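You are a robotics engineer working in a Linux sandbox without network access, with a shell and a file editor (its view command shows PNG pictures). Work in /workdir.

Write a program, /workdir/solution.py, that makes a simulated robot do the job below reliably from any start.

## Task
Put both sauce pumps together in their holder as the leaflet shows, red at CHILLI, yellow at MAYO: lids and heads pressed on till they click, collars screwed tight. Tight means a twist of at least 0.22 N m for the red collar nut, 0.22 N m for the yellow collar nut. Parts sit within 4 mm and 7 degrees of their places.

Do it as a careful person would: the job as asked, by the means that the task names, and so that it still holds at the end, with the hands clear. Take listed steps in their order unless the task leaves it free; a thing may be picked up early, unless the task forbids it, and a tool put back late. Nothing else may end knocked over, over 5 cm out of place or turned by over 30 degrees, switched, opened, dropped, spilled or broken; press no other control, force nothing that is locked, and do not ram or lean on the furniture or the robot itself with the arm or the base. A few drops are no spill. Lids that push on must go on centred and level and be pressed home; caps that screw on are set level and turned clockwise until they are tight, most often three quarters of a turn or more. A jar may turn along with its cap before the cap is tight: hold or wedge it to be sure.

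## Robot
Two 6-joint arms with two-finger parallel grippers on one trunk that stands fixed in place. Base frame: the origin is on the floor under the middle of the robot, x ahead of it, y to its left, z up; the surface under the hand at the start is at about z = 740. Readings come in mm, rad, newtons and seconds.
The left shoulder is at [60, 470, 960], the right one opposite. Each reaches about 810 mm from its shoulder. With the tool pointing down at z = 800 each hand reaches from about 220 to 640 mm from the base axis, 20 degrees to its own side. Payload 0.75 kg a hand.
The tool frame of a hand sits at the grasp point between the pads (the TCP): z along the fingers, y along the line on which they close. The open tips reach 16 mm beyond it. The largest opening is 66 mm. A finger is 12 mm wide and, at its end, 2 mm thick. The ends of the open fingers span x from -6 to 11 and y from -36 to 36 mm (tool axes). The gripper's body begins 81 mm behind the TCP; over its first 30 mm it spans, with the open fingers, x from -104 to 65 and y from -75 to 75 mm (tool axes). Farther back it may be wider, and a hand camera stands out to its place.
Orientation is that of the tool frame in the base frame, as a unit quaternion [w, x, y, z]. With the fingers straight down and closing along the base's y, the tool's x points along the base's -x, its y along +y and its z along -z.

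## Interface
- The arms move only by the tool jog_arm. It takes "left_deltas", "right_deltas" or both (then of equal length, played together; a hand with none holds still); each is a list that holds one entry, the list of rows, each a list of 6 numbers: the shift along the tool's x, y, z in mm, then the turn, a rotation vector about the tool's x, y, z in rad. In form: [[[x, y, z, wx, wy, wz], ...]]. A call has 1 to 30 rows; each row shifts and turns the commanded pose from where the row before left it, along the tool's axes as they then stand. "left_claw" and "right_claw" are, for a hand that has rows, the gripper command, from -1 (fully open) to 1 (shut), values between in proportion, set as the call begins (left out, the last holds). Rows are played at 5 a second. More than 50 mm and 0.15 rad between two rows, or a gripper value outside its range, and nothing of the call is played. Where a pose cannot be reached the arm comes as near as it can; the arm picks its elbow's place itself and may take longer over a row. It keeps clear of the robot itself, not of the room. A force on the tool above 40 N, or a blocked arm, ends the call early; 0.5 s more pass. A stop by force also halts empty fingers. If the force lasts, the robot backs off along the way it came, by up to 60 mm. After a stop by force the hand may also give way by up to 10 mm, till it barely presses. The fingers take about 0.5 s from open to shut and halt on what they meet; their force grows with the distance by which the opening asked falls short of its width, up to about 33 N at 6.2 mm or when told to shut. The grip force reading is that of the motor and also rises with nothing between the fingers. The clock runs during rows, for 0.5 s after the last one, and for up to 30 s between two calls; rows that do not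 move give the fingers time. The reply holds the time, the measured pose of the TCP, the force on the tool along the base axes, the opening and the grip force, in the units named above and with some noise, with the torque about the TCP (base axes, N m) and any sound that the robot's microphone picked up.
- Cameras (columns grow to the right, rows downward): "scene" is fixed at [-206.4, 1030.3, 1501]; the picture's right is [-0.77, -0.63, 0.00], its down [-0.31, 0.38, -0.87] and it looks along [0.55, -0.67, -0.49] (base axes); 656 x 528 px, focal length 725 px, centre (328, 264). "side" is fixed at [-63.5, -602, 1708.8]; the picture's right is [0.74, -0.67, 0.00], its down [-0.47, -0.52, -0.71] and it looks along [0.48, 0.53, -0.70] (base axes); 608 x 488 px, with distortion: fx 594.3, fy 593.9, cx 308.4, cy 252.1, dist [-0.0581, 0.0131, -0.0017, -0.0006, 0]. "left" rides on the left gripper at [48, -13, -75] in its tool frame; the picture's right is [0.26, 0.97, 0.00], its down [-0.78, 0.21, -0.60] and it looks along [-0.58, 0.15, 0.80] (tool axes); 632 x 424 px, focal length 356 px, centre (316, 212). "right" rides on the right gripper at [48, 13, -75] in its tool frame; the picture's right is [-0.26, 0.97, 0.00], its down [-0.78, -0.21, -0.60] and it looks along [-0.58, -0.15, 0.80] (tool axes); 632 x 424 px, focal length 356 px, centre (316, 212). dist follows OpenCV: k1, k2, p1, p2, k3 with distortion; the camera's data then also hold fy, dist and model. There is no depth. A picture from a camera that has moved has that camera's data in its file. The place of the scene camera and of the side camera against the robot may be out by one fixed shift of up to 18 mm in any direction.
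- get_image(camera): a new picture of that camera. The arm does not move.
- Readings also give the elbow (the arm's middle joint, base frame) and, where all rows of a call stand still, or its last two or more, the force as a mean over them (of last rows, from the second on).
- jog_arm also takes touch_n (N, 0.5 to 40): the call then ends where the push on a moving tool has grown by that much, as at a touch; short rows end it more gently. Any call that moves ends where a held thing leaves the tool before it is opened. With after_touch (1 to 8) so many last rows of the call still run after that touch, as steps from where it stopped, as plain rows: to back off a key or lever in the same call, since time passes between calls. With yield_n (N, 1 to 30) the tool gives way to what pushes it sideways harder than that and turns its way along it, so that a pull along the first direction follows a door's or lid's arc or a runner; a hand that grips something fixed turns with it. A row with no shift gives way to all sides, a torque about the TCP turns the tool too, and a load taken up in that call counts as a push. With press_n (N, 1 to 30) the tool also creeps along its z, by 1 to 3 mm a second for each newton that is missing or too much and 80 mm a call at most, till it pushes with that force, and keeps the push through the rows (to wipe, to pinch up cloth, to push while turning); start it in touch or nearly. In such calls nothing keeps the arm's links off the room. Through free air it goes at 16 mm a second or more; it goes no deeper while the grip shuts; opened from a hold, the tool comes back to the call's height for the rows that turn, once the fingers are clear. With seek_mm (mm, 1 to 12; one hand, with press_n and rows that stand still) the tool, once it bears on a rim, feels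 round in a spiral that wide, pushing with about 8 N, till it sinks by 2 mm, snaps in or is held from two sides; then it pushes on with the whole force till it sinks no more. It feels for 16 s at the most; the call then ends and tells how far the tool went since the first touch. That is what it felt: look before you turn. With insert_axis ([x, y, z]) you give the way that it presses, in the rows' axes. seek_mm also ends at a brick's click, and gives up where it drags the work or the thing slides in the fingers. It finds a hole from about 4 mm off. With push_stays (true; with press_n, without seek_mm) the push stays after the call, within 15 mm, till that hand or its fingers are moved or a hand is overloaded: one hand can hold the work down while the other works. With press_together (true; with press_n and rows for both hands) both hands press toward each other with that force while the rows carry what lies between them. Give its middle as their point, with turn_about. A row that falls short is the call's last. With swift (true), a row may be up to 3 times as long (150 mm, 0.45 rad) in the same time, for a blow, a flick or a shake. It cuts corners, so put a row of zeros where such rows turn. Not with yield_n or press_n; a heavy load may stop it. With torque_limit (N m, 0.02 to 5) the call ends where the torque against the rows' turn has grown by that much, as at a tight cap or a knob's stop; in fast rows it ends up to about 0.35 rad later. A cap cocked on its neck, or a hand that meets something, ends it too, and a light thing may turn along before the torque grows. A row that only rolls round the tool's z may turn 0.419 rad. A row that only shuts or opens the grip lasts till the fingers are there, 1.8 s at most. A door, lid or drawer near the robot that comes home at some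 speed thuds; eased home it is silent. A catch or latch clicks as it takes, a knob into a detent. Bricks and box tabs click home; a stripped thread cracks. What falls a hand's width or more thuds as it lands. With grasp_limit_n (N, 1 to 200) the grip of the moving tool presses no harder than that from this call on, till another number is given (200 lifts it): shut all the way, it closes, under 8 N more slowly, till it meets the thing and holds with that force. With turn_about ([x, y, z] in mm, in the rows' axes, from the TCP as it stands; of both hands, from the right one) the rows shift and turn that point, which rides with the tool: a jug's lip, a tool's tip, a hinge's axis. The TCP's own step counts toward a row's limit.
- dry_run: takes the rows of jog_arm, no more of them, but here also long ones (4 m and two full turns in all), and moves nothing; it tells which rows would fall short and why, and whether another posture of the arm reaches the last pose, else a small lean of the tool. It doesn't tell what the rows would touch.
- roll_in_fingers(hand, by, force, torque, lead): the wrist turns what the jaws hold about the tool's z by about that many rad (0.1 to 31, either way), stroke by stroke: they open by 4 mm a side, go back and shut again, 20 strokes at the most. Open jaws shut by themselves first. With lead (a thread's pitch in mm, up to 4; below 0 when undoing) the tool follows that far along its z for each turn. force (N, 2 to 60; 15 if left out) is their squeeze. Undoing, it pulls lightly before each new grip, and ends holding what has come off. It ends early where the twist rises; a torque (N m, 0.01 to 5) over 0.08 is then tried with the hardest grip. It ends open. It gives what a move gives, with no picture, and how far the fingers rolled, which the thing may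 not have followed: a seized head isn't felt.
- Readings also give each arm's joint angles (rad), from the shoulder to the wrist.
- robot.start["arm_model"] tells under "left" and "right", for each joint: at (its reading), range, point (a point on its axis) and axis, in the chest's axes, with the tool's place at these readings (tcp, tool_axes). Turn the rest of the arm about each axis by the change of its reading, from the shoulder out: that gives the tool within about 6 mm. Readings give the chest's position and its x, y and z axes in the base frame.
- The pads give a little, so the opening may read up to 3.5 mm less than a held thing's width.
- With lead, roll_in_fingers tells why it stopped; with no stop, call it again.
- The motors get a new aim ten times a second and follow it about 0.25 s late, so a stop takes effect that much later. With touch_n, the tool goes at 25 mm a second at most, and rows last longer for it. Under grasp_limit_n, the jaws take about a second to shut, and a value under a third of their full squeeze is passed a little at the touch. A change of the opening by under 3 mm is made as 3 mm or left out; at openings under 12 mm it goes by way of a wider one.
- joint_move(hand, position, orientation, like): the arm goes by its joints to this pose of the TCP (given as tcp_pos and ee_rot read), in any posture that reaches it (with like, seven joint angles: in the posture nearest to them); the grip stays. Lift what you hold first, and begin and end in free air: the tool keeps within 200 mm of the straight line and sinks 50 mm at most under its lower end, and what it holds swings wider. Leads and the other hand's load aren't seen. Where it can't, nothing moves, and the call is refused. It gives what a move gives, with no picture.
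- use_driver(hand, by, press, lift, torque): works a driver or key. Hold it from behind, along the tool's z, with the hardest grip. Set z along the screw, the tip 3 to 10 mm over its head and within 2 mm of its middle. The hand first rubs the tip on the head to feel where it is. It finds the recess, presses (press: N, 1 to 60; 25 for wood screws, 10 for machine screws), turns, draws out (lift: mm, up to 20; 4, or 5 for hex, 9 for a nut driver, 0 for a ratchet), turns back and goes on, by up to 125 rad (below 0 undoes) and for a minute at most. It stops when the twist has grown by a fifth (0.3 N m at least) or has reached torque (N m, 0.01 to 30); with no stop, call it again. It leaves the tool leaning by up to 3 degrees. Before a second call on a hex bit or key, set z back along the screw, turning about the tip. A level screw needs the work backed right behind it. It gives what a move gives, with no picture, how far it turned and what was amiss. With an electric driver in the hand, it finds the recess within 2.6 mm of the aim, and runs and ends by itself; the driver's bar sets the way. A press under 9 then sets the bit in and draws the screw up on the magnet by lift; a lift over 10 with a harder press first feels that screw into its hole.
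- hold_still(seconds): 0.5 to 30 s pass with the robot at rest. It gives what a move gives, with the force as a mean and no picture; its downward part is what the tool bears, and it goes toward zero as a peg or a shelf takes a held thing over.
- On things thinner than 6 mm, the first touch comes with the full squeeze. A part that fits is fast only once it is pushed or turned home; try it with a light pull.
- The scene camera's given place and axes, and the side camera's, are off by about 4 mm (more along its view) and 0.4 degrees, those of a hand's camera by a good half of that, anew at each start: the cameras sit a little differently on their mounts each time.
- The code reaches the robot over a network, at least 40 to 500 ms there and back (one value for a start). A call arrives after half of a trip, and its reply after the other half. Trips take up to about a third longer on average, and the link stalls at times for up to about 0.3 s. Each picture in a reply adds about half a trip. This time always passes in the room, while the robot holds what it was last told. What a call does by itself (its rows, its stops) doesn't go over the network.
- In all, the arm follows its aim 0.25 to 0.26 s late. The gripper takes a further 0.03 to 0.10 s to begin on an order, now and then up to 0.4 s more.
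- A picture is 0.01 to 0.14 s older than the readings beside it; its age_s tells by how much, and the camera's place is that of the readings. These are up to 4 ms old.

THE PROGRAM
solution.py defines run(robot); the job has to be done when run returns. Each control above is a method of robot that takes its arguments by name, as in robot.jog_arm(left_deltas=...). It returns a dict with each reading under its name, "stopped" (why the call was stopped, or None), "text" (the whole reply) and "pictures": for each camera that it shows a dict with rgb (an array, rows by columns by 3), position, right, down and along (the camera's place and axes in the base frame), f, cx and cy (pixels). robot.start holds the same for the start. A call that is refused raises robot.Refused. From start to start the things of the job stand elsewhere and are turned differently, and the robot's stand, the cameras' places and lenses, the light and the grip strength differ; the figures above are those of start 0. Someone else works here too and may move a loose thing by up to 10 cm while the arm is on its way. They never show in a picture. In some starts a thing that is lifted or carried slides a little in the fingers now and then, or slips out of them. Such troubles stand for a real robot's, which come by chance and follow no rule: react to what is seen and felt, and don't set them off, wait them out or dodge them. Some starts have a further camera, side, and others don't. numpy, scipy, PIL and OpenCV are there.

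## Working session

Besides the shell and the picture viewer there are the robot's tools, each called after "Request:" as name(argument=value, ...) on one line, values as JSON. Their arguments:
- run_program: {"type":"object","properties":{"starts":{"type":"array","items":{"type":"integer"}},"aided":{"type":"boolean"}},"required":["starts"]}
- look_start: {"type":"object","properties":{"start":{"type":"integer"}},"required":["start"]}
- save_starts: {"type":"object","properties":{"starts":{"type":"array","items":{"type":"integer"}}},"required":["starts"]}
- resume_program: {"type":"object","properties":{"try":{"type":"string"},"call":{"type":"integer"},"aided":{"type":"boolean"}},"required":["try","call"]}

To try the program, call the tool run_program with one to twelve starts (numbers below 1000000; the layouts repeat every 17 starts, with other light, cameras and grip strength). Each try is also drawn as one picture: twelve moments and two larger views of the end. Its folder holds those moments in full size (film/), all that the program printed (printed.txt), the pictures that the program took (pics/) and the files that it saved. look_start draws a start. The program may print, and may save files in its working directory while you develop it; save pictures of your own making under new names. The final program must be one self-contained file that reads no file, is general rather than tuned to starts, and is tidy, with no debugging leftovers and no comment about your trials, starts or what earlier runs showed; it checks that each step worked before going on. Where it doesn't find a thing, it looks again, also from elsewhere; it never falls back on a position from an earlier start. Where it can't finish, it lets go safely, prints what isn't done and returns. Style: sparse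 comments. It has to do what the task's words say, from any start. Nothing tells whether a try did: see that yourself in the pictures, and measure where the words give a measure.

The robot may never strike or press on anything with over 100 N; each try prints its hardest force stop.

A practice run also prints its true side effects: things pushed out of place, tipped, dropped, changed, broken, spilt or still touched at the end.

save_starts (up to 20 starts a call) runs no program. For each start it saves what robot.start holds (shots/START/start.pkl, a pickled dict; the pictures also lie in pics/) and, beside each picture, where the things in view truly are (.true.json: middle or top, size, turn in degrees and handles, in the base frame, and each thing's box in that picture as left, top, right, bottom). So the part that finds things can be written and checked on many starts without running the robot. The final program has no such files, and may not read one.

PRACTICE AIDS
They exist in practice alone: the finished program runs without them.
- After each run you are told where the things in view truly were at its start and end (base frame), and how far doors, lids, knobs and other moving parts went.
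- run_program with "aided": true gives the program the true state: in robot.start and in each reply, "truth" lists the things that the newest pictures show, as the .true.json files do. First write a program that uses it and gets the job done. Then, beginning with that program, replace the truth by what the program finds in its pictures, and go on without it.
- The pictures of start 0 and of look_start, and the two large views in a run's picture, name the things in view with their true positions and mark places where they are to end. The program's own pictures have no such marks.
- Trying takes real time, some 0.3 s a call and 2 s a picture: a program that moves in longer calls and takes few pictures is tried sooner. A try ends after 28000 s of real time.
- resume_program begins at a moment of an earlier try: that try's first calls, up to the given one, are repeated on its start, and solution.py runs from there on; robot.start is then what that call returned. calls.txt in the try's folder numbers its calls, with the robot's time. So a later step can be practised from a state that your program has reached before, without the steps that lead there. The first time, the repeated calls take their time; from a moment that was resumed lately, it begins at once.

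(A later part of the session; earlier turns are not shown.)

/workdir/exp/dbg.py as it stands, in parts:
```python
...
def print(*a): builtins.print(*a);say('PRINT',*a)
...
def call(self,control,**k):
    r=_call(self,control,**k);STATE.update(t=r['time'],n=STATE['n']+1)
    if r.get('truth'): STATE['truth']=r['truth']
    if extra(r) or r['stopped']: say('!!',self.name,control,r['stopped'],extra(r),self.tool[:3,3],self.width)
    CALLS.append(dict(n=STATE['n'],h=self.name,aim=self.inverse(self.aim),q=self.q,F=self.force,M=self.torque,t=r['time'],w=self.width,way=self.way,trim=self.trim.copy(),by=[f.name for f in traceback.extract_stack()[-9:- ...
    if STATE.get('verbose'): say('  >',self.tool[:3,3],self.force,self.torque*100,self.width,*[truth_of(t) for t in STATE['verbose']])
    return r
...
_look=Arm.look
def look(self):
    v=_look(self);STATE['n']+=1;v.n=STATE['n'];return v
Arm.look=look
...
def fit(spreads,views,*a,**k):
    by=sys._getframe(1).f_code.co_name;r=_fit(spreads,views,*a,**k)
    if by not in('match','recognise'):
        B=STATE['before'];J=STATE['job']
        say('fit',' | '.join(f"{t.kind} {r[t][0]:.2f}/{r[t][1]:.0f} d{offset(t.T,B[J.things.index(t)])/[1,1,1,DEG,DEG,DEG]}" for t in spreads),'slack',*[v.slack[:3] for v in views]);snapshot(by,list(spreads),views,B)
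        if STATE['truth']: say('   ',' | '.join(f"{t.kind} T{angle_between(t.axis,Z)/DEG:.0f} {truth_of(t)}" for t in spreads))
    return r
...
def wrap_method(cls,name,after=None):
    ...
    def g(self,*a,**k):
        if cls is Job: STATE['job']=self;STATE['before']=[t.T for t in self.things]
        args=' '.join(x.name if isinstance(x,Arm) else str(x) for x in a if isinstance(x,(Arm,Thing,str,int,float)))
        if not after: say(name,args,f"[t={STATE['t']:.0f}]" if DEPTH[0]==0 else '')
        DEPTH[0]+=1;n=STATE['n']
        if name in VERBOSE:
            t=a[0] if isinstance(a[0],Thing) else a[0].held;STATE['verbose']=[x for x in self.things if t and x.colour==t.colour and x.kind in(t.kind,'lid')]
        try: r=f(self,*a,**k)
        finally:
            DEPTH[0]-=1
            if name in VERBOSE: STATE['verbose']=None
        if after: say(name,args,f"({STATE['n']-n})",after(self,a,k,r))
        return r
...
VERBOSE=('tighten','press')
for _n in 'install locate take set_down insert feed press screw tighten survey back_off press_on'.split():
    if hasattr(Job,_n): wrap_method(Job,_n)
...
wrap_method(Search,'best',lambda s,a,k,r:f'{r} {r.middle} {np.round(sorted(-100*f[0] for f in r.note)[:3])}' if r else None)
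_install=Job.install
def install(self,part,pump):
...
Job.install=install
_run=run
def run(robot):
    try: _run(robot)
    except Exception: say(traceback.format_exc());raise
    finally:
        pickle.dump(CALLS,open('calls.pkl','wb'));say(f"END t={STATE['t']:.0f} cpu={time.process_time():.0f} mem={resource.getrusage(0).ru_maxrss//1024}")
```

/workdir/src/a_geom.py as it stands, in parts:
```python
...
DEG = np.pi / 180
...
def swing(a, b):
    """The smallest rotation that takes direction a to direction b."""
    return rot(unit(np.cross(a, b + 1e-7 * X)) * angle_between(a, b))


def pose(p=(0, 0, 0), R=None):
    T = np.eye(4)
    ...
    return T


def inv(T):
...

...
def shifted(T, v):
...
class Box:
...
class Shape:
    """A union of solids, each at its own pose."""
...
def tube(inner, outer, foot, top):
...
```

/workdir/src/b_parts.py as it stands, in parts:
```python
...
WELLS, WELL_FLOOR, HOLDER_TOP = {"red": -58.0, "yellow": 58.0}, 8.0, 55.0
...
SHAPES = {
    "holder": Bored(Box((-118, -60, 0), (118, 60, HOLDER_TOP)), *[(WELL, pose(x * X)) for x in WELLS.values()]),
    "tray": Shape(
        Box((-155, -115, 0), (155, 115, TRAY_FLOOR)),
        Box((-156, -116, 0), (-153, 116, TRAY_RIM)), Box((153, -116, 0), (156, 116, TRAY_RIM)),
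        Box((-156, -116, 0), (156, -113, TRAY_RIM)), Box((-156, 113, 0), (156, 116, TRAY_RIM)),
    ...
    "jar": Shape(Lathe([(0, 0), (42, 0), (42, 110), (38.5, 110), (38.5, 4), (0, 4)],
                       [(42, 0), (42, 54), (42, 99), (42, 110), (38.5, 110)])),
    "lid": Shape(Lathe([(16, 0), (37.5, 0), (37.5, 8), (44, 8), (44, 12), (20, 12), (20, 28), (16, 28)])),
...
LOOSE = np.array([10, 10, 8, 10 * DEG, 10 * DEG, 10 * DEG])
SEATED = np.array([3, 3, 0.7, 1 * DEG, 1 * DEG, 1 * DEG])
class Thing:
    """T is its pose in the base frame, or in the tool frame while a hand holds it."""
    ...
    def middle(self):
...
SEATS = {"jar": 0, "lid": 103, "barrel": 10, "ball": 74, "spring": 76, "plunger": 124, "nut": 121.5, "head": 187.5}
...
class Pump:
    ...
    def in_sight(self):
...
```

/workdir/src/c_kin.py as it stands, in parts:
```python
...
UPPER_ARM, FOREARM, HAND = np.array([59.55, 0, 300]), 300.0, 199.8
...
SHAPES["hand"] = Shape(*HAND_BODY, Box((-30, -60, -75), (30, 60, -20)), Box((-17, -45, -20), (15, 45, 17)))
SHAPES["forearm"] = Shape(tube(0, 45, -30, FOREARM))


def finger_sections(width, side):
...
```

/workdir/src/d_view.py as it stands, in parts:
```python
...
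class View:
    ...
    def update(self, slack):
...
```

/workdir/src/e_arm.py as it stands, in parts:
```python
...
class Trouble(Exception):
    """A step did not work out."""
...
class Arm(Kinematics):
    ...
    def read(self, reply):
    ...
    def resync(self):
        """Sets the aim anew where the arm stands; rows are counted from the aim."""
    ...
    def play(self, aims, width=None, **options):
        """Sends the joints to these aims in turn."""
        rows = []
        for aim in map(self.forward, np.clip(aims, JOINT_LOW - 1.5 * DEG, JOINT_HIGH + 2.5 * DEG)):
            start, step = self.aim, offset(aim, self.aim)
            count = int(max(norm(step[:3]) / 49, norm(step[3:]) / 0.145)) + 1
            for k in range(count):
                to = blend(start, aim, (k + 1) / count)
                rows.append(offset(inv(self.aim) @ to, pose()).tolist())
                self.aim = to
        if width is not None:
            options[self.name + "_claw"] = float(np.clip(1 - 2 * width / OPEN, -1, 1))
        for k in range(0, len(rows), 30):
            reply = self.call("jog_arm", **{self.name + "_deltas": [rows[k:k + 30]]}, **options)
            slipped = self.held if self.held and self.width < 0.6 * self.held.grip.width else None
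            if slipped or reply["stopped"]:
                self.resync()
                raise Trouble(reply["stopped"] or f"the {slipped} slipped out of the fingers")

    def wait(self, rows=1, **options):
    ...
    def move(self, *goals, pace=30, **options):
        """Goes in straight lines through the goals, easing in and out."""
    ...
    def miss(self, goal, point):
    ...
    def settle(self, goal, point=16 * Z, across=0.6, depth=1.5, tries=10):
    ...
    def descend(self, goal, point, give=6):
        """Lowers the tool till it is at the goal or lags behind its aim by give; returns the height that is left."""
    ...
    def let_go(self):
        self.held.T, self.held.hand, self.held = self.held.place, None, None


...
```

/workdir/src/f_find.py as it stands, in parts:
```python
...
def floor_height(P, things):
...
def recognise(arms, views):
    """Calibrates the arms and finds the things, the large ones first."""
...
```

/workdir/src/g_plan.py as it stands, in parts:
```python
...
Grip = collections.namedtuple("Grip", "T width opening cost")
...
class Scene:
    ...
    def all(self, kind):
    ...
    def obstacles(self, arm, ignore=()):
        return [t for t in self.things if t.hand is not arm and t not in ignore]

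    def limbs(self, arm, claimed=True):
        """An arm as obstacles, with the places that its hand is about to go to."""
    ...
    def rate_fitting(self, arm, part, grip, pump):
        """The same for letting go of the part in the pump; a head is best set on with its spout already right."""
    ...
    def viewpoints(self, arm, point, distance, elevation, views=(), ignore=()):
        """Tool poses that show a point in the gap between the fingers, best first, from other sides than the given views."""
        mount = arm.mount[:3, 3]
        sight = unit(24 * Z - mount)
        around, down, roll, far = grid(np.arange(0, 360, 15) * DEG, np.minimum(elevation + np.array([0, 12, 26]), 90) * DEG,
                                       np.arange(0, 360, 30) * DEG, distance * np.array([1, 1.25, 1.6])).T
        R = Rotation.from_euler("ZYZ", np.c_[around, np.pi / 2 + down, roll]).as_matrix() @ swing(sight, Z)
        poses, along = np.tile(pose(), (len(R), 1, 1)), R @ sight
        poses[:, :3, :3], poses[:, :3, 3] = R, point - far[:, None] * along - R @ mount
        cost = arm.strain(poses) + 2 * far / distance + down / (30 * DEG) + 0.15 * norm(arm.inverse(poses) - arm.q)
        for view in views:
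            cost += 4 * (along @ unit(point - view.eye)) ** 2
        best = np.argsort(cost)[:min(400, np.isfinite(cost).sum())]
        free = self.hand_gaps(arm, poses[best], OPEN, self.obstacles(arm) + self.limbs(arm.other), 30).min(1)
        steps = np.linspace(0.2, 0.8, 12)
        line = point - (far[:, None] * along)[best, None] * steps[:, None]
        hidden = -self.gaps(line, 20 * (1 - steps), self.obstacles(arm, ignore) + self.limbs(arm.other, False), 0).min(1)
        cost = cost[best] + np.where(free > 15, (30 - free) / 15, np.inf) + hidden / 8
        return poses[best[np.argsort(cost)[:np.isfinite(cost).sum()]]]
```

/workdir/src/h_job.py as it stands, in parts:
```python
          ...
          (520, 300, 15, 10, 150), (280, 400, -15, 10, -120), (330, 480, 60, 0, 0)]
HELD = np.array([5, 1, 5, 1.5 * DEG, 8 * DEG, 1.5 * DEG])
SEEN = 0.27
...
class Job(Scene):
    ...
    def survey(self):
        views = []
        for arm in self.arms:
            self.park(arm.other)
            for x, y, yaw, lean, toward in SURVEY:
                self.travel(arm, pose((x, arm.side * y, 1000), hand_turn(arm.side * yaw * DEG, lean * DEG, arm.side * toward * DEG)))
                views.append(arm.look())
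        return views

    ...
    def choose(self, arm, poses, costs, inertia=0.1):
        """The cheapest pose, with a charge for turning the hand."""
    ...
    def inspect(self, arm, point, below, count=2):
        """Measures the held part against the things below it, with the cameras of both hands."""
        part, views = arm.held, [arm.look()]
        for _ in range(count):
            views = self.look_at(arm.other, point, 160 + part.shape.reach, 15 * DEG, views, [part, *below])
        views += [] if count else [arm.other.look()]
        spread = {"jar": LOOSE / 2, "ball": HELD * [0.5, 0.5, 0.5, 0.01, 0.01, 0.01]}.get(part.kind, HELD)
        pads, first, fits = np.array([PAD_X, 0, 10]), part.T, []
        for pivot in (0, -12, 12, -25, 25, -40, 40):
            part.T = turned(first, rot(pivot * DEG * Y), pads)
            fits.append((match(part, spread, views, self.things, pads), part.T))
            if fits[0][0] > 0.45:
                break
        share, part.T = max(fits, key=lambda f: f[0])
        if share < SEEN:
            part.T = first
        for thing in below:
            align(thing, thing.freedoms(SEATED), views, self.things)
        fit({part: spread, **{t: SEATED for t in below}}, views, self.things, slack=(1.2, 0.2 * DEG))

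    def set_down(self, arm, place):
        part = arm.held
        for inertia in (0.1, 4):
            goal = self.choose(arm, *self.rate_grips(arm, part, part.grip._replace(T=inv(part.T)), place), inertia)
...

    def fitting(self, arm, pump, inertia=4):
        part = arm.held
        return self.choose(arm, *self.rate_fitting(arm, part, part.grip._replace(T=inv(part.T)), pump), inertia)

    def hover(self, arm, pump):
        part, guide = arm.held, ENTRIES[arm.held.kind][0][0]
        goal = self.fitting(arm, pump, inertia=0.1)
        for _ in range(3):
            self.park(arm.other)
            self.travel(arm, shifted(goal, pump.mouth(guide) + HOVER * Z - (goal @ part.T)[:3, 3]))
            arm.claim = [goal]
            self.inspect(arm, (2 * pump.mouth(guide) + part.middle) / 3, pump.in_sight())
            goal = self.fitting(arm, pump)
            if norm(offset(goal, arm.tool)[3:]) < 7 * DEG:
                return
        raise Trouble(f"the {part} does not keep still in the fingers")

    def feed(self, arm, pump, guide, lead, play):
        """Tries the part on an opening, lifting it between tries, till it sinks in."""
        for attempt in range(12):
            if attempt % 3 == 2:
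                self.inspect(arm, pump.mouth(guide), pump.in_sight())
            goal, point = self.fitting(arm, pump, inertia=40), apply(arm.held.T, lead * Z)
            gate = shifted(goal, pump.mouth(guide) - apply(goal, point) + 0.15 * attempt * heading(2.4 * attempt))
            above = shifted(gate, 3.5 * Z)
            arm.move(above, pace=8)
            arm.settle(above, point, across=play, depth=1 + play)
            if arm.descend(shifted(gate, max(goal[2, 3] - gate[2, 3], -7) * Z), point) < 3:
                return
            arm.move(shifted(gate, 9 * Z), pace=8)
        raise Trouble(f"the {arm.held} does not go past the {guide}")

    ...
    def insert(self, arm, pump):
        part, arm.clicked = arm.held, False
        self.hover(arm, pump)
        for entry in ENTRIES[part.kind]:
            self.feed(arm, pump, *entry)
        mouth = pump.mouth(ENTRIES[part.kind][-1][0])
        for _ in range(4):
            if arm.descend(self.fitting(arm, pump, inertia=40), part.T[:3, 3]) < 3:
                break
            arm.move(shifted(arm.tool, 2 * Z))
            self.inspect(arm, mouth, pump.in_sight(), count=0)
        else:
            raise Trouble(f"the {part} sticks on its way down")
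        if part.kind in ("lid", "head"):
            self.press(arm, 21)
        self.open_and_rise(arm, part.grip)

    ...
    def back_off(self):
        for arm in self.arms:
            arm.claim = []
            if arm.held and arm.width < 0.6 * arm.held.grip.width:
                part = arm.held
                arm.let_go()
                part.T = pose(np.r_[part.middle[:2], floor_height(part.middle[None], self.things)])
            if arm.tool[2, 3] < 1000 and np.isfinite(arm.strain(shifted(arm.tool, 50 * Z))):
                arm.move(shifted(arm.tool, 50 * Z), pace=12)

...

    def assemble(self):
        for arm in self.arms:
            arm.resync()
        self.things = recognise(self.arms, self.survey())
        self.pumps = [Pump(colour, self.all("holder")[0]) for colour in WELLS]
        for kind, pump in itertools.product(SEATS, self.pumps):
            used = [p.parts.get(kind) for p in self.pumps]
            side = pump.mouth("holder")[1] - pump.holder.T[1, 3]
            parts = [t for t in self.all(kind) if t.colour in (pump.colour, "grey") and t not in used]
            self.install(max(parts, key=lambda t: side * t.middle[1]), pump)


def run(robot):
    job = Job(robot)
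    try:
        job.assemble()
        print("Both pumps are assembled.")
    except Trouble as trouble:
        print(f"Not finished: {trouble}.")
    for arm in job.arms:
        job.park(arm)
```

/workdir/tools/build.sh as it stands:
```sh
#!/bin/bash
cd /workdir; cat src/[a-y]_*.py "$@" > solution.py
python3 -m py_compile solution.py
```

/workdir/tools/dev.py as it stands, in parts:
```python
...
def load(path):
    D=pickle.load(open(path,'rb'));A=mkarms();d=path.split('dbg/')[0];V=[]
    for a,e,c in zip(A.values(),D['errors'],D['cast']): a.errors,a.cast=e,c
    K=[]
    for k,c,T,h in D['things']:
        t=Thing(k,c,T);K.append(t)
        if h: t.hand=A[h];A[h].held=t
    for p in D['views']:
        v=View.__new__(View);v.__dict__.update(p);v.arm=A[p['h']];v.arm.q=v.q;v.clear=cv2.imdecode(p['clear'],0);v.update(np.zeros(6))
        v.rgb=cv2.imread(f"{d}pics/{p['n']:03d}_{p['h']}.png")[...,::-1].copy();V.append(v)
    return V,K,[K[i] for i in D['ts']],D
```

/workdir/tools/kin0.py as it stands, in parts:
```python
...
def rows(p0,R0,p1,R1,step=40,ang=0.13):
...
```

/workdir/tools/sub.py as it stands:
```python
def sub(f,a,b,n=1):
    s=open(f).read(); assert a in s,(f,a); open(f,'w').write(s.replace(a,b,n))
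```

```bash
cd /workdir && python3 - <<'E'
import sys; sys.path.insert(0,'tools')
from sub import sub
sub('tools/dev.py','''        v.rgb=cv2.imread(f"{d}pics/{p['n']:03d}_{p['h']}.png")[...,::-1].copy();V.append(v)''','''        v.rgb=cv2.imread(picfile(d,p['n']))[...,::-1].copy();V.append(v)''')
open('tools/dev.py','a').write('''def picfile(d,n):
    calls=[int(l.split()[0]) for l in open(d+'calls.txt') if 'get_image' in l]
    files=sorted((f for f in glob.glob(d+'pics/*.png') if '/000_' not in f),key=lambda f:int(f.split('/')[-1].split('_')[0]))
    return dict(zip(calls[::-1],files[::-1]))[n]
''')
import pickle,numpy as np
np.set_printoptions(suppress=True,linewidth=200,precision=2)
C=pickle.load(open('runs/028_start11/calls.pkl','rb'))
last=None
for c in C:
    if c['h']=='left' and 94<=c['n']<=128 or c['n'] in(83,84):
        if last: print(c['n'],c['by'][-3:],'daim',np.degrees(c['aim']-last['aim']),'dq',np.degrees(c['q']-last['q']),'e',np.degrees(c['aim']-c['q']))
        last=c
E
ls runs/028_start11/pics/*.png | wc -l; grep -c get_image runs/028_start11/calls.txt
```

```text
84 ['look', 'look', 'wait'] daim [ 0. -0.  0. -0.  0. -0.] dq [ 0.   -0.11  0.21 -0.   -0.14  0.  ] e [-0.07 -2.5   0.29 -0.05 -0.53 -0.41]
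96 ['feed', 'move', 'follow'] daim [ 0.92  2.07  1.16 -0.92 -1.81  0.9 ] dq [ 0.45  0.77  0.61 -0.59 -1.69 -0.11] e [ 0.39 -1.2   0.84 -0.38 -0.65  0.6 ]
97 ['feed', 'settle', 'correct'] daim [ 0.09 -1.04  0.4  -0.16  0.    0.23] dq [ 0.2   0.03  0.48 -0.39 -0.08  0.23] e [ 0.28 -2.27  0.76 -0.14 -0.57  0.61]
98 ['feed', 'settle', 'correct'] daim [ 0.   -0.63  0.1  -0.    0.    0.13] dq [-0.02 -0.06  0.16 -0.01  0.04  0.4 ] e [ 0.29 -2.85  0.7  -0.14 -0.61  0.34]
99 ['feed', 'settle', 'correct'] daim [ 0.03 -0.6   0.   -0.   -0.03 -0.  ] dq [ 0.04 -0.64  0.4   0.01 -0.16  0.  ] e [ 0.28 -2.8   0.3  -0.15 -0.48  0.34]
100 ['feed', 'settle', 'correct'] daim [ 0.   -0.09  0.   -0.   -0.16 -0.  ] dq [ 0.   -0.42  0.33 -0.   -0.64  0.  ] e [ 0.28 -2.47 -0.03 -0.15 -0.01  0.34]
101 ['feed', 'settle', 'correct'] daim [ 0.   -0.    0.18 -0.    0.   -0.  ] dq [-0.01 -0.1   0.18 -0.    0.4   0.  ] e [ 0.29 -2.37 -0.03 -0.15 -0.41  0.34]
102 ['feed', 'settle', 'correct'] daim [ 0.    0.    0.2  -0.   -0.45 -0.  ] dq [ 0.01  0.   -0.08  0.   -0.06  0.  ] e [ 0.28 -2.37  0.25 -0.15 -0.81  0.34]
103 ['feed', 'settle', 'correct'] daim [ 0.    0.    0.39 -0.   -0.44 -0.  ] dq [ 0.02  0.02 -0.01 -0.11 -0.51  0.06] e [ 0.26 -2.39  0.64 -0.05 -0.75  0.29]
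104 ['feed', 'settle', 'correct'] daim [ 0.03 -0.    0.38 -0.    0.   -0.  ] dq [ 0.1  -0.01  0.89 -0.12 -0.71  0.11] e [ 0.19 -2.38  0.13  0.08 -0.04  0.17]
105 ['feed', 'settle', 'correct'] daim [-0.   -0.25 -0.   -0.    0.35 -0.  ] dq [ 0.   -0.27  0.22  0.    0.27  0.  ] e [ 0.18 -2.35 -0.09  0.07  0.03  0.17]
106 ['feed', 'settle', 'correct'] daim [ 0.   -0.12  0.   -0.   -0.31 -0.  ] dq [ 0.02 -0.01  0.01  0.01  0.19  0.  ] e [ 0.16 -2.46 -0.11  0.07 -0.47  0.17]
107 ['feed', 'descend', 'follow'] daim [-0.71  2.26 -0.18  0.56 -0.86 -0.77] dq [-0.15  0.6  -0.35  0.39 -1.08 -0.11] e [-0.4  -0.8   0.07  0.23 -0.25 -0.48]
108 ['feed', 'descend', 'follow'] daim [ 0.    0.1   0.25 -0.01 -0.32  0.01] dq [-0.19  0.04  0.54 -0.12 -0.29 -0.06] e [-0.21 -0.73 -0.21  0.35 -0.28 -0.42]
109 ['feed', 'descend', 'follow'] daim [ 0.5   0.1   0.25 -0.01 -0.32  0.01] dq [-0.05 -0.03  0.1   0.02 -0.11  0.  ] e [ 0.34 -0.61 -0.07  0.32 -0.49 -0.41]
110 ['feed', 'descend', 'follow'] daim [ 0.    0.11  0.24 -0.01 -0.31  0.01] dq [-0.  0. -0. -0. -0.  0.] e [ 0.35 -0.5   0.18  0.31 -0.8  -0.41]
111 ['insert', 'descend', 'follow'] daim [ 0.01  0.27  0.49 -0.02 -0.64  0.01] dq [-0.15  0.01  0.18 -0.01 -0.29 -0.4 ] e [ 0.51 -0.25  0.49  0.3  -1.15  0.01]
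112 ['insert', 'move', 'follow'] daim [-0.32 -0.84 -1.78 -0.07  1.33 -0.23] dq [-0.01  0.39 -1.1   0.34  0.8  -0.23] e [ 0.21 -1.48 -0.18 -0.1  -0.63  0.01]
113 ['look', 'look', 'wait'] daim [ 0. -0. -0. -0.  0. -0.] dq [ 0.01 -0.01 -0.01  0.   -0.    0.  ] e [ 0.2  -1.47 -0.18 -0.11 -0.62  0.01]
117 ['insert', 'descend', 'follow'] daim [ 0.61  0.75  1.87 -1.21 -1.69  0.54] dq [ 0.06 -0.54  1.83 -1.3  -1.71  0.  ] e [ 0.75 -0.18 -0.14 -0.02 -0.6   0.54]
118 ['insert', 'move', 'follow'] daim [-0.54 -0.79 -1.14 -0.    0.8  -0.37] dq [ 0.35  0.07 -0.74  0.1   0.49  0.  ] e [-0.15 -1.04 -0.54 -0.13 -0.29  0.17]
119 ['look', 'look', 'wait'] daim [ 0. -0.  0. -0.  0. -0.] dq [ 0.   -0.01  0.02  0.   -0.09  0.  ] e [-0.15 -1.04 -0.56 -0.13 -0.2   0.17]
123 ['insert', 'descend', 'follow'] daim [ 1.02 -0.7   4.54 -1.13 -3.71  4.36] dq [ 0.7  -0.37  3.77 -1.03 -3.64  4.13] e [ 0.17 -1.37  0.21 -0.23 -0.27  0.41]
124 ['insert', 'descend', 'follow'] daim [ 0.    0.88  1.62 -0.04 -2.44  0.14] dq [ 0.1   0.33  1.96 -0.18 -2.42  0.4 ] e [ 0.08 -0.82 -0.13 -0.09 -0.29  0.14]
125 ['insert', 'descend', 'follow'] daim [-0.5   0.81  1.12 -0.03 -1.9   0.11] dq [-0.03  1.09  0.24 -0.01 -1.13  0.  ] e [-0.39 -1.09  0.75 -0.12 -1.06  0.25]
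126 ['insert', 'descend', 'follow'] daim [ 0.   -0.96  0.15 -0.01 -0.28  0.02] dq [-0.05 -0.11  0.24  0.02 -0.33  0.  ] e [-0.33 -1.93  0.66 -0.15 -1.01  0.27]
127 ['insert', 'descend', 'follow'] daim [ 0.    0.14  0.15 -0.01 -0.28  0.02] dq [-0.01 -0.01  0.03 -0.   -0.05  0.  ] e [-0.33 -1.77  0.79 -0.15 -1.23  0.28]
128 ['insert', 'descend', 'follow'] daim [ 0.    1.25  0.15 -0.01 -0.28  0.02] dq [-0.   -0.16  0.36 -0.   -0.42  0.  ] e [-0.32 -0.37  0.58 -0.16 -1.09  0.3 ]
121
117
```

```bash
cd /workdir && grep -l "seek_mm" exp/* runs/*/solution.py 2>/dev/null | head; grep -l "press_n" exp/* runs/*/solution.py 2>/dev/null | head; grep -l "yield_n" exp/* runs/*/solution.py 2>/dev/null | head; ls exp; ls -d runs/0*/ | tr '\n' ' '; python3 tools/lay.py 11 | head -20
```

```text
body.py
calib.py
common.py
dbg.py
fric.py
ident.py
p1.py
p2.py
p3.py
p4.py
p5.py
p6.py
pp.py
settle.py
survey.py
runs/002_start0/ runs/003_start0/ runs/005_start0/ runs/005_start2/ runs/005_start9/ runs/006_start0/ runs/006_start9/ runs/007_start2/ runs/008_start2/ runs/009_start2/ runs/010_start2/ runs/011_start2/ runs/012_start2/ runs/013_start2/ runs/014_start2/ runs/015_start2/ runs/016_start2/ runs/017_start2/ runs/018_start2/ runs/019_start2/ runs/020_start2/ runs/021_start2/ runs/022_start2/ runs/023_start2/ runs/024_start2/ runs/025_start102/ runs/025_start103/ runs/025_start104/ runs/025_start105/ runs/025_start106/ runs/025_start107/ runs/025_start108/ runs/025_start109/ runs/025_start110/ runs/026_start111/ runs/026_start112/ runs/026_start113/ runs/026_start114/ runs/026_start115/ runs/026_start116/ runs/026_start117/ runs/026_start118/ runs/027_start11/ runs/028_start11/ runs/028_start12/ runs/029_start2/ runs/030_start2/ == 11 ['scene', 'right', 'left', 'side'] [344.2, 76.5, 1024.6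] [300.0, -187.6, 1090.2] [0.1, 0.2, 960.0] [60.0, 470.0, 0.0] [ 188.3 -948.  1190. ]
barrel 566,-305,748; barrel 566,385,748; R jar 661,371,748; R nut 466,383,748; R lid 670,-425,748; R plunger 579,-406,748; R head 340,282,740; spring 519,219,748; spring 535,-469,748; holder 456,29,740 y-115; ball 382,221,740; ball 389,-397,740; Y jar 661,-319,748; Y nut 497,-314,748; Y lid 661,259,748; Y plunger 527,327,748
```

```bash
cd /workdir && python3 tools/rims.py jar runs/028_start11/dbg/0095_inspect_jar.pkl runs/028_start11/dbg/0136_check_seat_jar.pkl runs/028_start11/dbg/0194_inspect_jar.pkl && python3 - <<'E'
import json,glob
for f in glob.glob('/workdir/shots/11/pics/*scene*true.json'):
    for t in json.load(open(f))['things'] if isinstance(json.load(open(f)),dict) else json.load(open(f)):
        if 'holder' in t['name'] or 'red jar' in t['name']: print(t)
E
```

```text
px/mm 4.17910447761194
{'name': 'twin pump holder', 'centre': [456.0, 29.0, 767.0], 'size': [236.0, 120.0, 55.0], 'yaw': -115.0, 'tilt': 0, 'foot_top_z': [740.0, 795.0], 'box': [217, 248, 308, 329]}
{'name': 'red jar lid', 'centre': [670.0, -425.0, 762.0], 'size': [88.0, 88.0, 28.0], 'yaw': -88.0, 'tilt': 0, 'foot_top_z': [748.0, 776.0], 'box': [497, 379, 572, 424]}
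```

View /workdir/view/a.png

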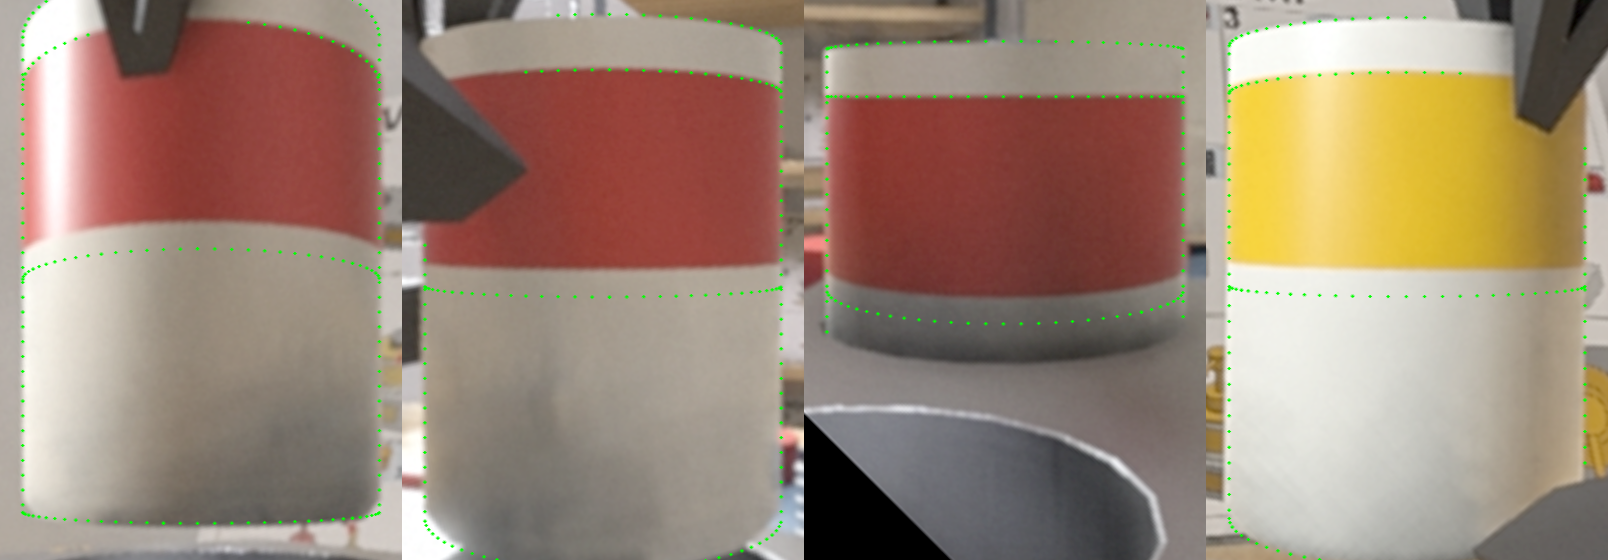

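```bash
cd /workdir && grep -n "no room" runs/028_start12/log.txt | head -2; cut -c1-200 runs/028_start12/log.txt | sed -n 22,60p
```

```text
56: 136   PRINT the left hand has no room there; trying again
59: 138   PRINT the left hand has no room there; trying again
  71  install red jar [t=138]
  71   take left red jar 
  75     match red jar 0.79 d[-0.2  0.1  0.1 -0.1  0.3  9. ] truth d[-2.7  0.1 -0.8] y-90 t0
  75    confirm red jar (0) True
  76     settle  (0) [-0.3  1.1  1.   0.1  0.1  0.1]
  79     settle  (2) [-0.3  0.1 -0.2 -0.3 -0.3  0.2]
  80    close_on left (5) w 2.3 lean 0 miss [-1.1 -0.5  0. ]
  81   insert left 
  93     match red jar 0.58 d[ 0.5 -1.6  0.4  0.8  0.5 -1.4] truth d[-2.   0.5 -7.3] y-106 t0
  93     fit jar 0.61/427 d[ 0.5 -1.6  0.5  0.8  0.5 -1.4] | holder 0.83/291 d[0.1 0.2 0.7 0.7 0.5 0.1] slack [0. 0. 0.] [1.2 0.2 0.1] [-0.5  1.   0.1]
  93         jar T1 truth d[-2.1  0.5 -7.2] y-106 t0 | holder T1 truth d[-2.1 -0.5 -0.7] y-85 t0
  93    inspect left (10) lean 0
  93    feed left holder 0 0.8 
  96     settle  (2) [-0.2 -0.2  0.3 -0.1  0.2  0.1]
  97     descend  (1) [-0.3  1.  -8.3] F[-0.8  0.8  8.9] truth d[-1.7 -0.3 -6. ] y-107 t2
  99     settle  (0) [-0.3 -0.4 -1.8  0.1 -0.   0.1]
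 100     descend  (1) [ 0.1  0.9 -8.2] F[-1.1  1.2 11.4] truth d[-1.2 -0.2 -5.9] y-107 t2
 108      !! right jog_arm None ["right hand out of reach, approached as far as the arm can: row 24 (row 24: the arm would meet the robot's body; short by 7.0 mm and 0.035 rad)"] [292.7 -67.4 806.4] 6
 109      !! right jog_arm None ['the right wrist leant on something, up to 7 N'] [368.   60.  793.3] 65.9
 111      match red jar 0.50 d[-0.1  0.6 -0.5 -0.2 -0.  -0.1] truth d[-1.9  0.2 -8. ] y-108 t1
 111      fit jar 0.55/534 d[-0.1  0.6 -0.2 -0.1 -0.  -0.1] | holder 0.79/271 d[ 0.2 -0.4  0.1  0.1  0.1  0. ] slack [0. 0. 0.] [0.  0.9 0.4] [ 2.1 -0.1  0.7]
 111          jar T0 truth d[-1.9  0.2 -7.8] y-108 t1 | holder T1 truth d[-2.3 -0.1 -0.9] y-85 t0
 111     inspect left (10) lean 1
 112     settle  (0) [-0.2  0.3  0.4 -0.   0.1  0. ]
 113     descend  (1) [ 0.6  0.1 -8.3] F[-1.7  2.3 12.9] truth d[-2.1  0.  -6.3] y-107 t1
 121     settle  (6) [-0.4  0.5 -1.   0.   0.4  0. ]
 122     descend  (1) [-1.2  1.7 -9.3] F[-1.8  0.2 10.3] truth d[-1.7  0.4 -7.3] y-108 t2
 126     settle  (2) [-0.4 -0.5  0.7  0.1 -0.3  0. ]
 128     descend  (2) [ 1.  -1.1  3.8] F[-0.8  2.3 -0.5] truth d[-2.2  0.7 -7.2] y-108 t1
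 131    descend  (3) [-0.7  1.9 -7.7] F[-1.7  0.1 10.6] truth d[-3.1  1.1 -7.7] y-107 t0
 136     match red jar 0.46 d[ 1.3  4.1 -5.8 -5.4  0.3 -3.1] truth d[ -1.6   0.1 -12.6] y-107 t1
 136     fit jar 0.51/252 d[ 1.2  4.1 -5.  -5.2  0.3 -3.1] | holder 0.80/104 d[ 0.1 -1.6 -0.9 -0.1 -0.1 -0. ] slack [-0. -0. -0.] [ 0.5 -0.2 -0.3]
 136         jar T6 truth d[ -1.7   0.1 -11.9] y-107 t1 | holder T1 truth d[-2.4  1.5  0. ] y-85 t0
 136    inspect left (4) lean 1
 136   PRINT the left hand has no room there; trying again
 136   back_off  
 138   insert left 
 138   PRINT the left hand has no room there; trying again
 138   back_off  
```

```bash
cd /workdir && python3 - <<'E'
import sys; sys.path.insert(0,'tools')
from sub import sub
sub('src/b_parts.py','(42, 54)','(42, 59.4)')
sub('src/c_kin.py','''SHAPES["forearm"] = Shape(tube(0, 45, -30, FOREARM))
''','''SHAPES["forearm"] = Shape(tube(0, 45, -30, FOREARM))
SHAPES["trunk"] = Shape(Box((-500, -700, 0), (180, 700, 840)))
''')
sub('src/e_arm.py','''            reply = self.call("jog_arm", **{self.name + "_deltas": [rows[k:k + 30]]}, **options)
            slipped = self.held if self.held and self.width < 0.6 * self.held.grip.width else None
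            if slipped or reply["stopped"]:
                self.resync()
                raise Trouble(reply["stopped"] or f"the {slipped} slipped out of the fingers")
''','''            deltas = {self.name + "_deltas": [rows[k:k + 30]]}
            if len(rows) > 8 and "every row is in reach" not in self.robot.dry_run(**deltas)["text"]:
                self.halt(f"the {self.name} arm cannot go that way")
            reply = self.call("jog_arm", **deltas, **options)
            if self.held and self.width < 0.6 * self.held.grip.width:
                self.halt(f"the {self.let_go()} slipped out of the fingers")
            if reply["stopped"] or "out of reach" in reply["text"]:
                self.halt(reply["stopped"] or f"the {self.name} arm fell short")

    def halt(self, reason):
        self.resync()
        raise Trouble(reason)
''')
sub('src/e_arm.py','''        self.held.T, self.held.hand, self.held = self.held.place, None, None
''','''        part, self.held = self.held, None
        part.T, part.hand = part.place, None
        return part
''')
sub('src/g_plan.py','''        return [t for t in self.things if t.hand is not arm and t not in ignore]''','''        return [t for t in self.things if t.hand is not arm and t not in ignore] + [Thing("trunk", "grey", pose())]''')
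sub('src/g_plan.py','''self.limbs(arm.other), 30).min(1)''','''self.limbs(arm.other), 40).min(1)''')
sub('src/g_plan.py','''np.where(free > 15, (30 - free) / 15, np.inf)''','''np.where(free > 20, (40 - free) / 20, np.inf)''')
sub('src/h_job.py','''HELD = np.array([5, 1, 5, 1.5 * DEG, 8 * DEG, 1.5 * DEG])''','''HELD = np.array([8, 1, 8, 1.5 * DEG, 8 * DEG, 1.5 * DEG])''')
sub('src/h_job.py','''{"jar": LOOSE / 2, "ball": HELD * [0.5, 0.5, 0.5, 0.01, 0.01, 0.01]}''','''{"jar": HELD * [1, 5, 1, 3, 1, 3], "ball": HELD * [0.5, 0.5, 0.5, 0.01, 0.01, 0.01]}''')
sub('src/h_job.py','''        fit({part: spread, **{t: SEATED for t in below}}, views, self.things, slack=(1.2, 0.2 * DEG))

    def set_down''','''        fit({part: spread, **{t: SEATED for t in below}}, views, self.things, slack=(1.2, 0.2 * DEG))
        if part.kind != "head":
            part.T = pose(part.T[:3, 3], swing(first[:3, 2], part.T[:3, 2]) @ first[:3, :3])

    def set_down''')
sub('src/h_job.py','''    def fitting(self, arm, pump, inertia=4):
        part = arm.held
        return self.choose(arm, *self.rate_fitting(arm, part, part.grip._replace(T=inv(part.T)), pump), inertia)
''','''    def fitting(self, arm, pump, inertia=None):
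        """Where the hand is to let go of its part; the nearest such pose if no inertia is given."""
        poses, costs = self.rate_fitting(arm, arm.held, arm.held.grip._replace(T=inv(arm.held.T)), pump)
        return self.choose(arm, poses, costs, inertia) if inertia else self.choose(arm, poses, 0)
''')
sub('src/h_job.py','''            goal = self.fitting(arm, pump)
            if norm''','''            goal = self.fitting(arm, pump, inertia=4)
            if norm''')
s=open('src/h_job.py').read().replace('self.fitting(arm, pump, inertia=40)','self.fitting(arm, pump)').replace('gate[2, 3], -7) * Z), point) < 3','gate[2, 3], -12) * Z), point) < 3').replace('15 * DEG, ','18 * DEG, ')
open('src/h_job.py','w').write(s)
sub('src/h_job.py','''        for _ in range(4):
            if arm.descend(self.fitting(arm, pump), part.T[:3, 3]) < 3:
                break
            arm.move(shifted(arm.tool, 2 * Z))
            self.inspect(arm, mouth, pump.in_sight(), count=0)
        else:''','''        for _ in range(5):
            arm.descend(self.fitting(arm, pump), part.T[:3, 3])
            self.inspect(arm, mouth, pump.in_sight(), count=0)
            goal = self.fitting(arm, pump)
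            height = -arm.miss(goal, part.T[:3, 3])[2]
            if height < 3:
                break
            arm.move(shifted(goal, (height + 3) * Z))
            arm.settle(shifted(goal, (height + 3) * Z), part.T[:3, 3], across=1, depth=2.5, tries=4)
        else:''')
sub('src/h_job.py','''            if arm.held and arm.width < 0.6 * arm.held.grip.width:
                part = arm.held
                arm.let_go()
                part.T = pose(np.r_[part.middle[:2], floor_height(part.middle[None], self.things)])
''','')
sub('src/h_job.py','''        for arm in self.arms:
            arm.resync()
        self.things = recognise(self.arms, self.survey())
        self.pumps = [Pump(colour, self.all("holder")[0]) for colour in WELLS]
        for kind, pump in itertools.product(SEATS, self.pumps):
''','''        for kind, pump in self.left_to_do():
''')
sub('src/h_job.py','''    def assemble(self):
''','''    def take_stock(self):
        for arm in self.arms:
            arm.resync()
        self.things = recognise(self.arms, self.survey())
        self.pumps = [Pump(colour, self.all("holder")[0]) for colour in WELLS]

    def left_to_do(self):
        return [(kind, pump) for kind in SEATS for pump in self.pumps if kind not in pump.parts]

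    def assemble(self):
''')
sub('src/h_job.py','''        job.assemble()
''','''        job.take_stock()
        job.assemble()
''')
# debugging: count every robot call, save state, resume
s=open('exp/dbg.py').read()
s=s.replace("STATE.update(t=r['time'],n=STATE['n']+1)","STATE.update(t=r['time'])").replace("v=_look(self);STATE['n']+=1;v.n","v=_look(self);v.n")
a=s.index('_install=Job.install');b=s.index('_run=run')
s=s[:a]+'''def save(J,tag):
    os.makedirs('state',exist_ok=True)
    pickle.dump(dict(arms=[{k:v for k,v in vars(a).items() if k not in('other','held','robot')} for a in J.arms],
        things=[(t.kind,t.colour,t.T,t.sure,t.hand and t.hand.name,t.grip and tuple(t.grip)) for t in J.things],
        pumps=[{k:J.things.index(t) for k,t in p.parts.items()} for p in J.pumps]),open(f"state/{STATE['n']}_{tag}.pkl",'wb'))
def restore(robot,path):
    D=pickle.load(open('/workdir/'+path,'rb'));robot.start=pickle.load(open('/workdir/shots/2/start.pkl','rb'));J=Job(robot);A={a.name:a for a in J.arms}
    for a,d in zip(J.arms,D['arms']): vars(a).update(d)
    for k,c,T,sure,h,g in D['things']:
        t=Thing(k,c,T);t.sure,t.hand,t.grip=sure,A.get(h),g and Grip(*g);J.things.append(t)
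        if h: A[h].held=t
    J.pumps=[Pump(c,J.all('holder')[0]) for c in WELLS]
    for p,d in zip(J.pumps,D['pumps']): p.parts={k:J.things[i] for k,i in d.items()}
    STATE.update(n=int(path.split('/')[-1].split('_')[0]),job=J,before=[t.T for t in J.things]);return J
class Counted:
    def __init__(s,robot): s.real,s.start,s.Refused=robot,robot.start,robot.Refused
    def __getattr__(s,name):
        def f(**k):
            STATE['n']+=1;return getattr(s.real,name)(**k)
        return f
'''+s[b:]
s=s.replace("    try: _run(robot)","""    robot=Counted(robot)
    if globals().get('RESUME') and _run.__name__=='run':
        J=restore(robot,RESUME);J.take_stock=lambda:None;globals()['Job']=lambda r:J
    try: _run(robot)""")
s=s.replace("        if cls is Job: STATE['job']=self;","        if name=='install' and a[0].kind==globals().get('STOP_AT'): raise Trouble('stop')\n        if name in('install','feed','fasten','insert','tighten'): save(self,name)\n        if cls.__name__=='Job': STATE['job']=self;")
s=s.replace("'install locate take","'install fasten locate take")
open('exp/dbg.py','w').write(s)
E
cat > exp/x.py <<'E'
_bo=Job.back_off;TR=[0]
def back_off(self,*a):
    TR[0]+=1
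    if TR[0]>2: raise SystemError('too many troubles')
    _bo(self,*a)
Job.back_off=back_off
E
tools/build.sh exp/dbg.py exp/x.py; grep -n dry_run runs/030_start2/calls.txt | head -2
```

```text
5:5 8.8 s dry_run
6:6 9.3 s dry_run
```

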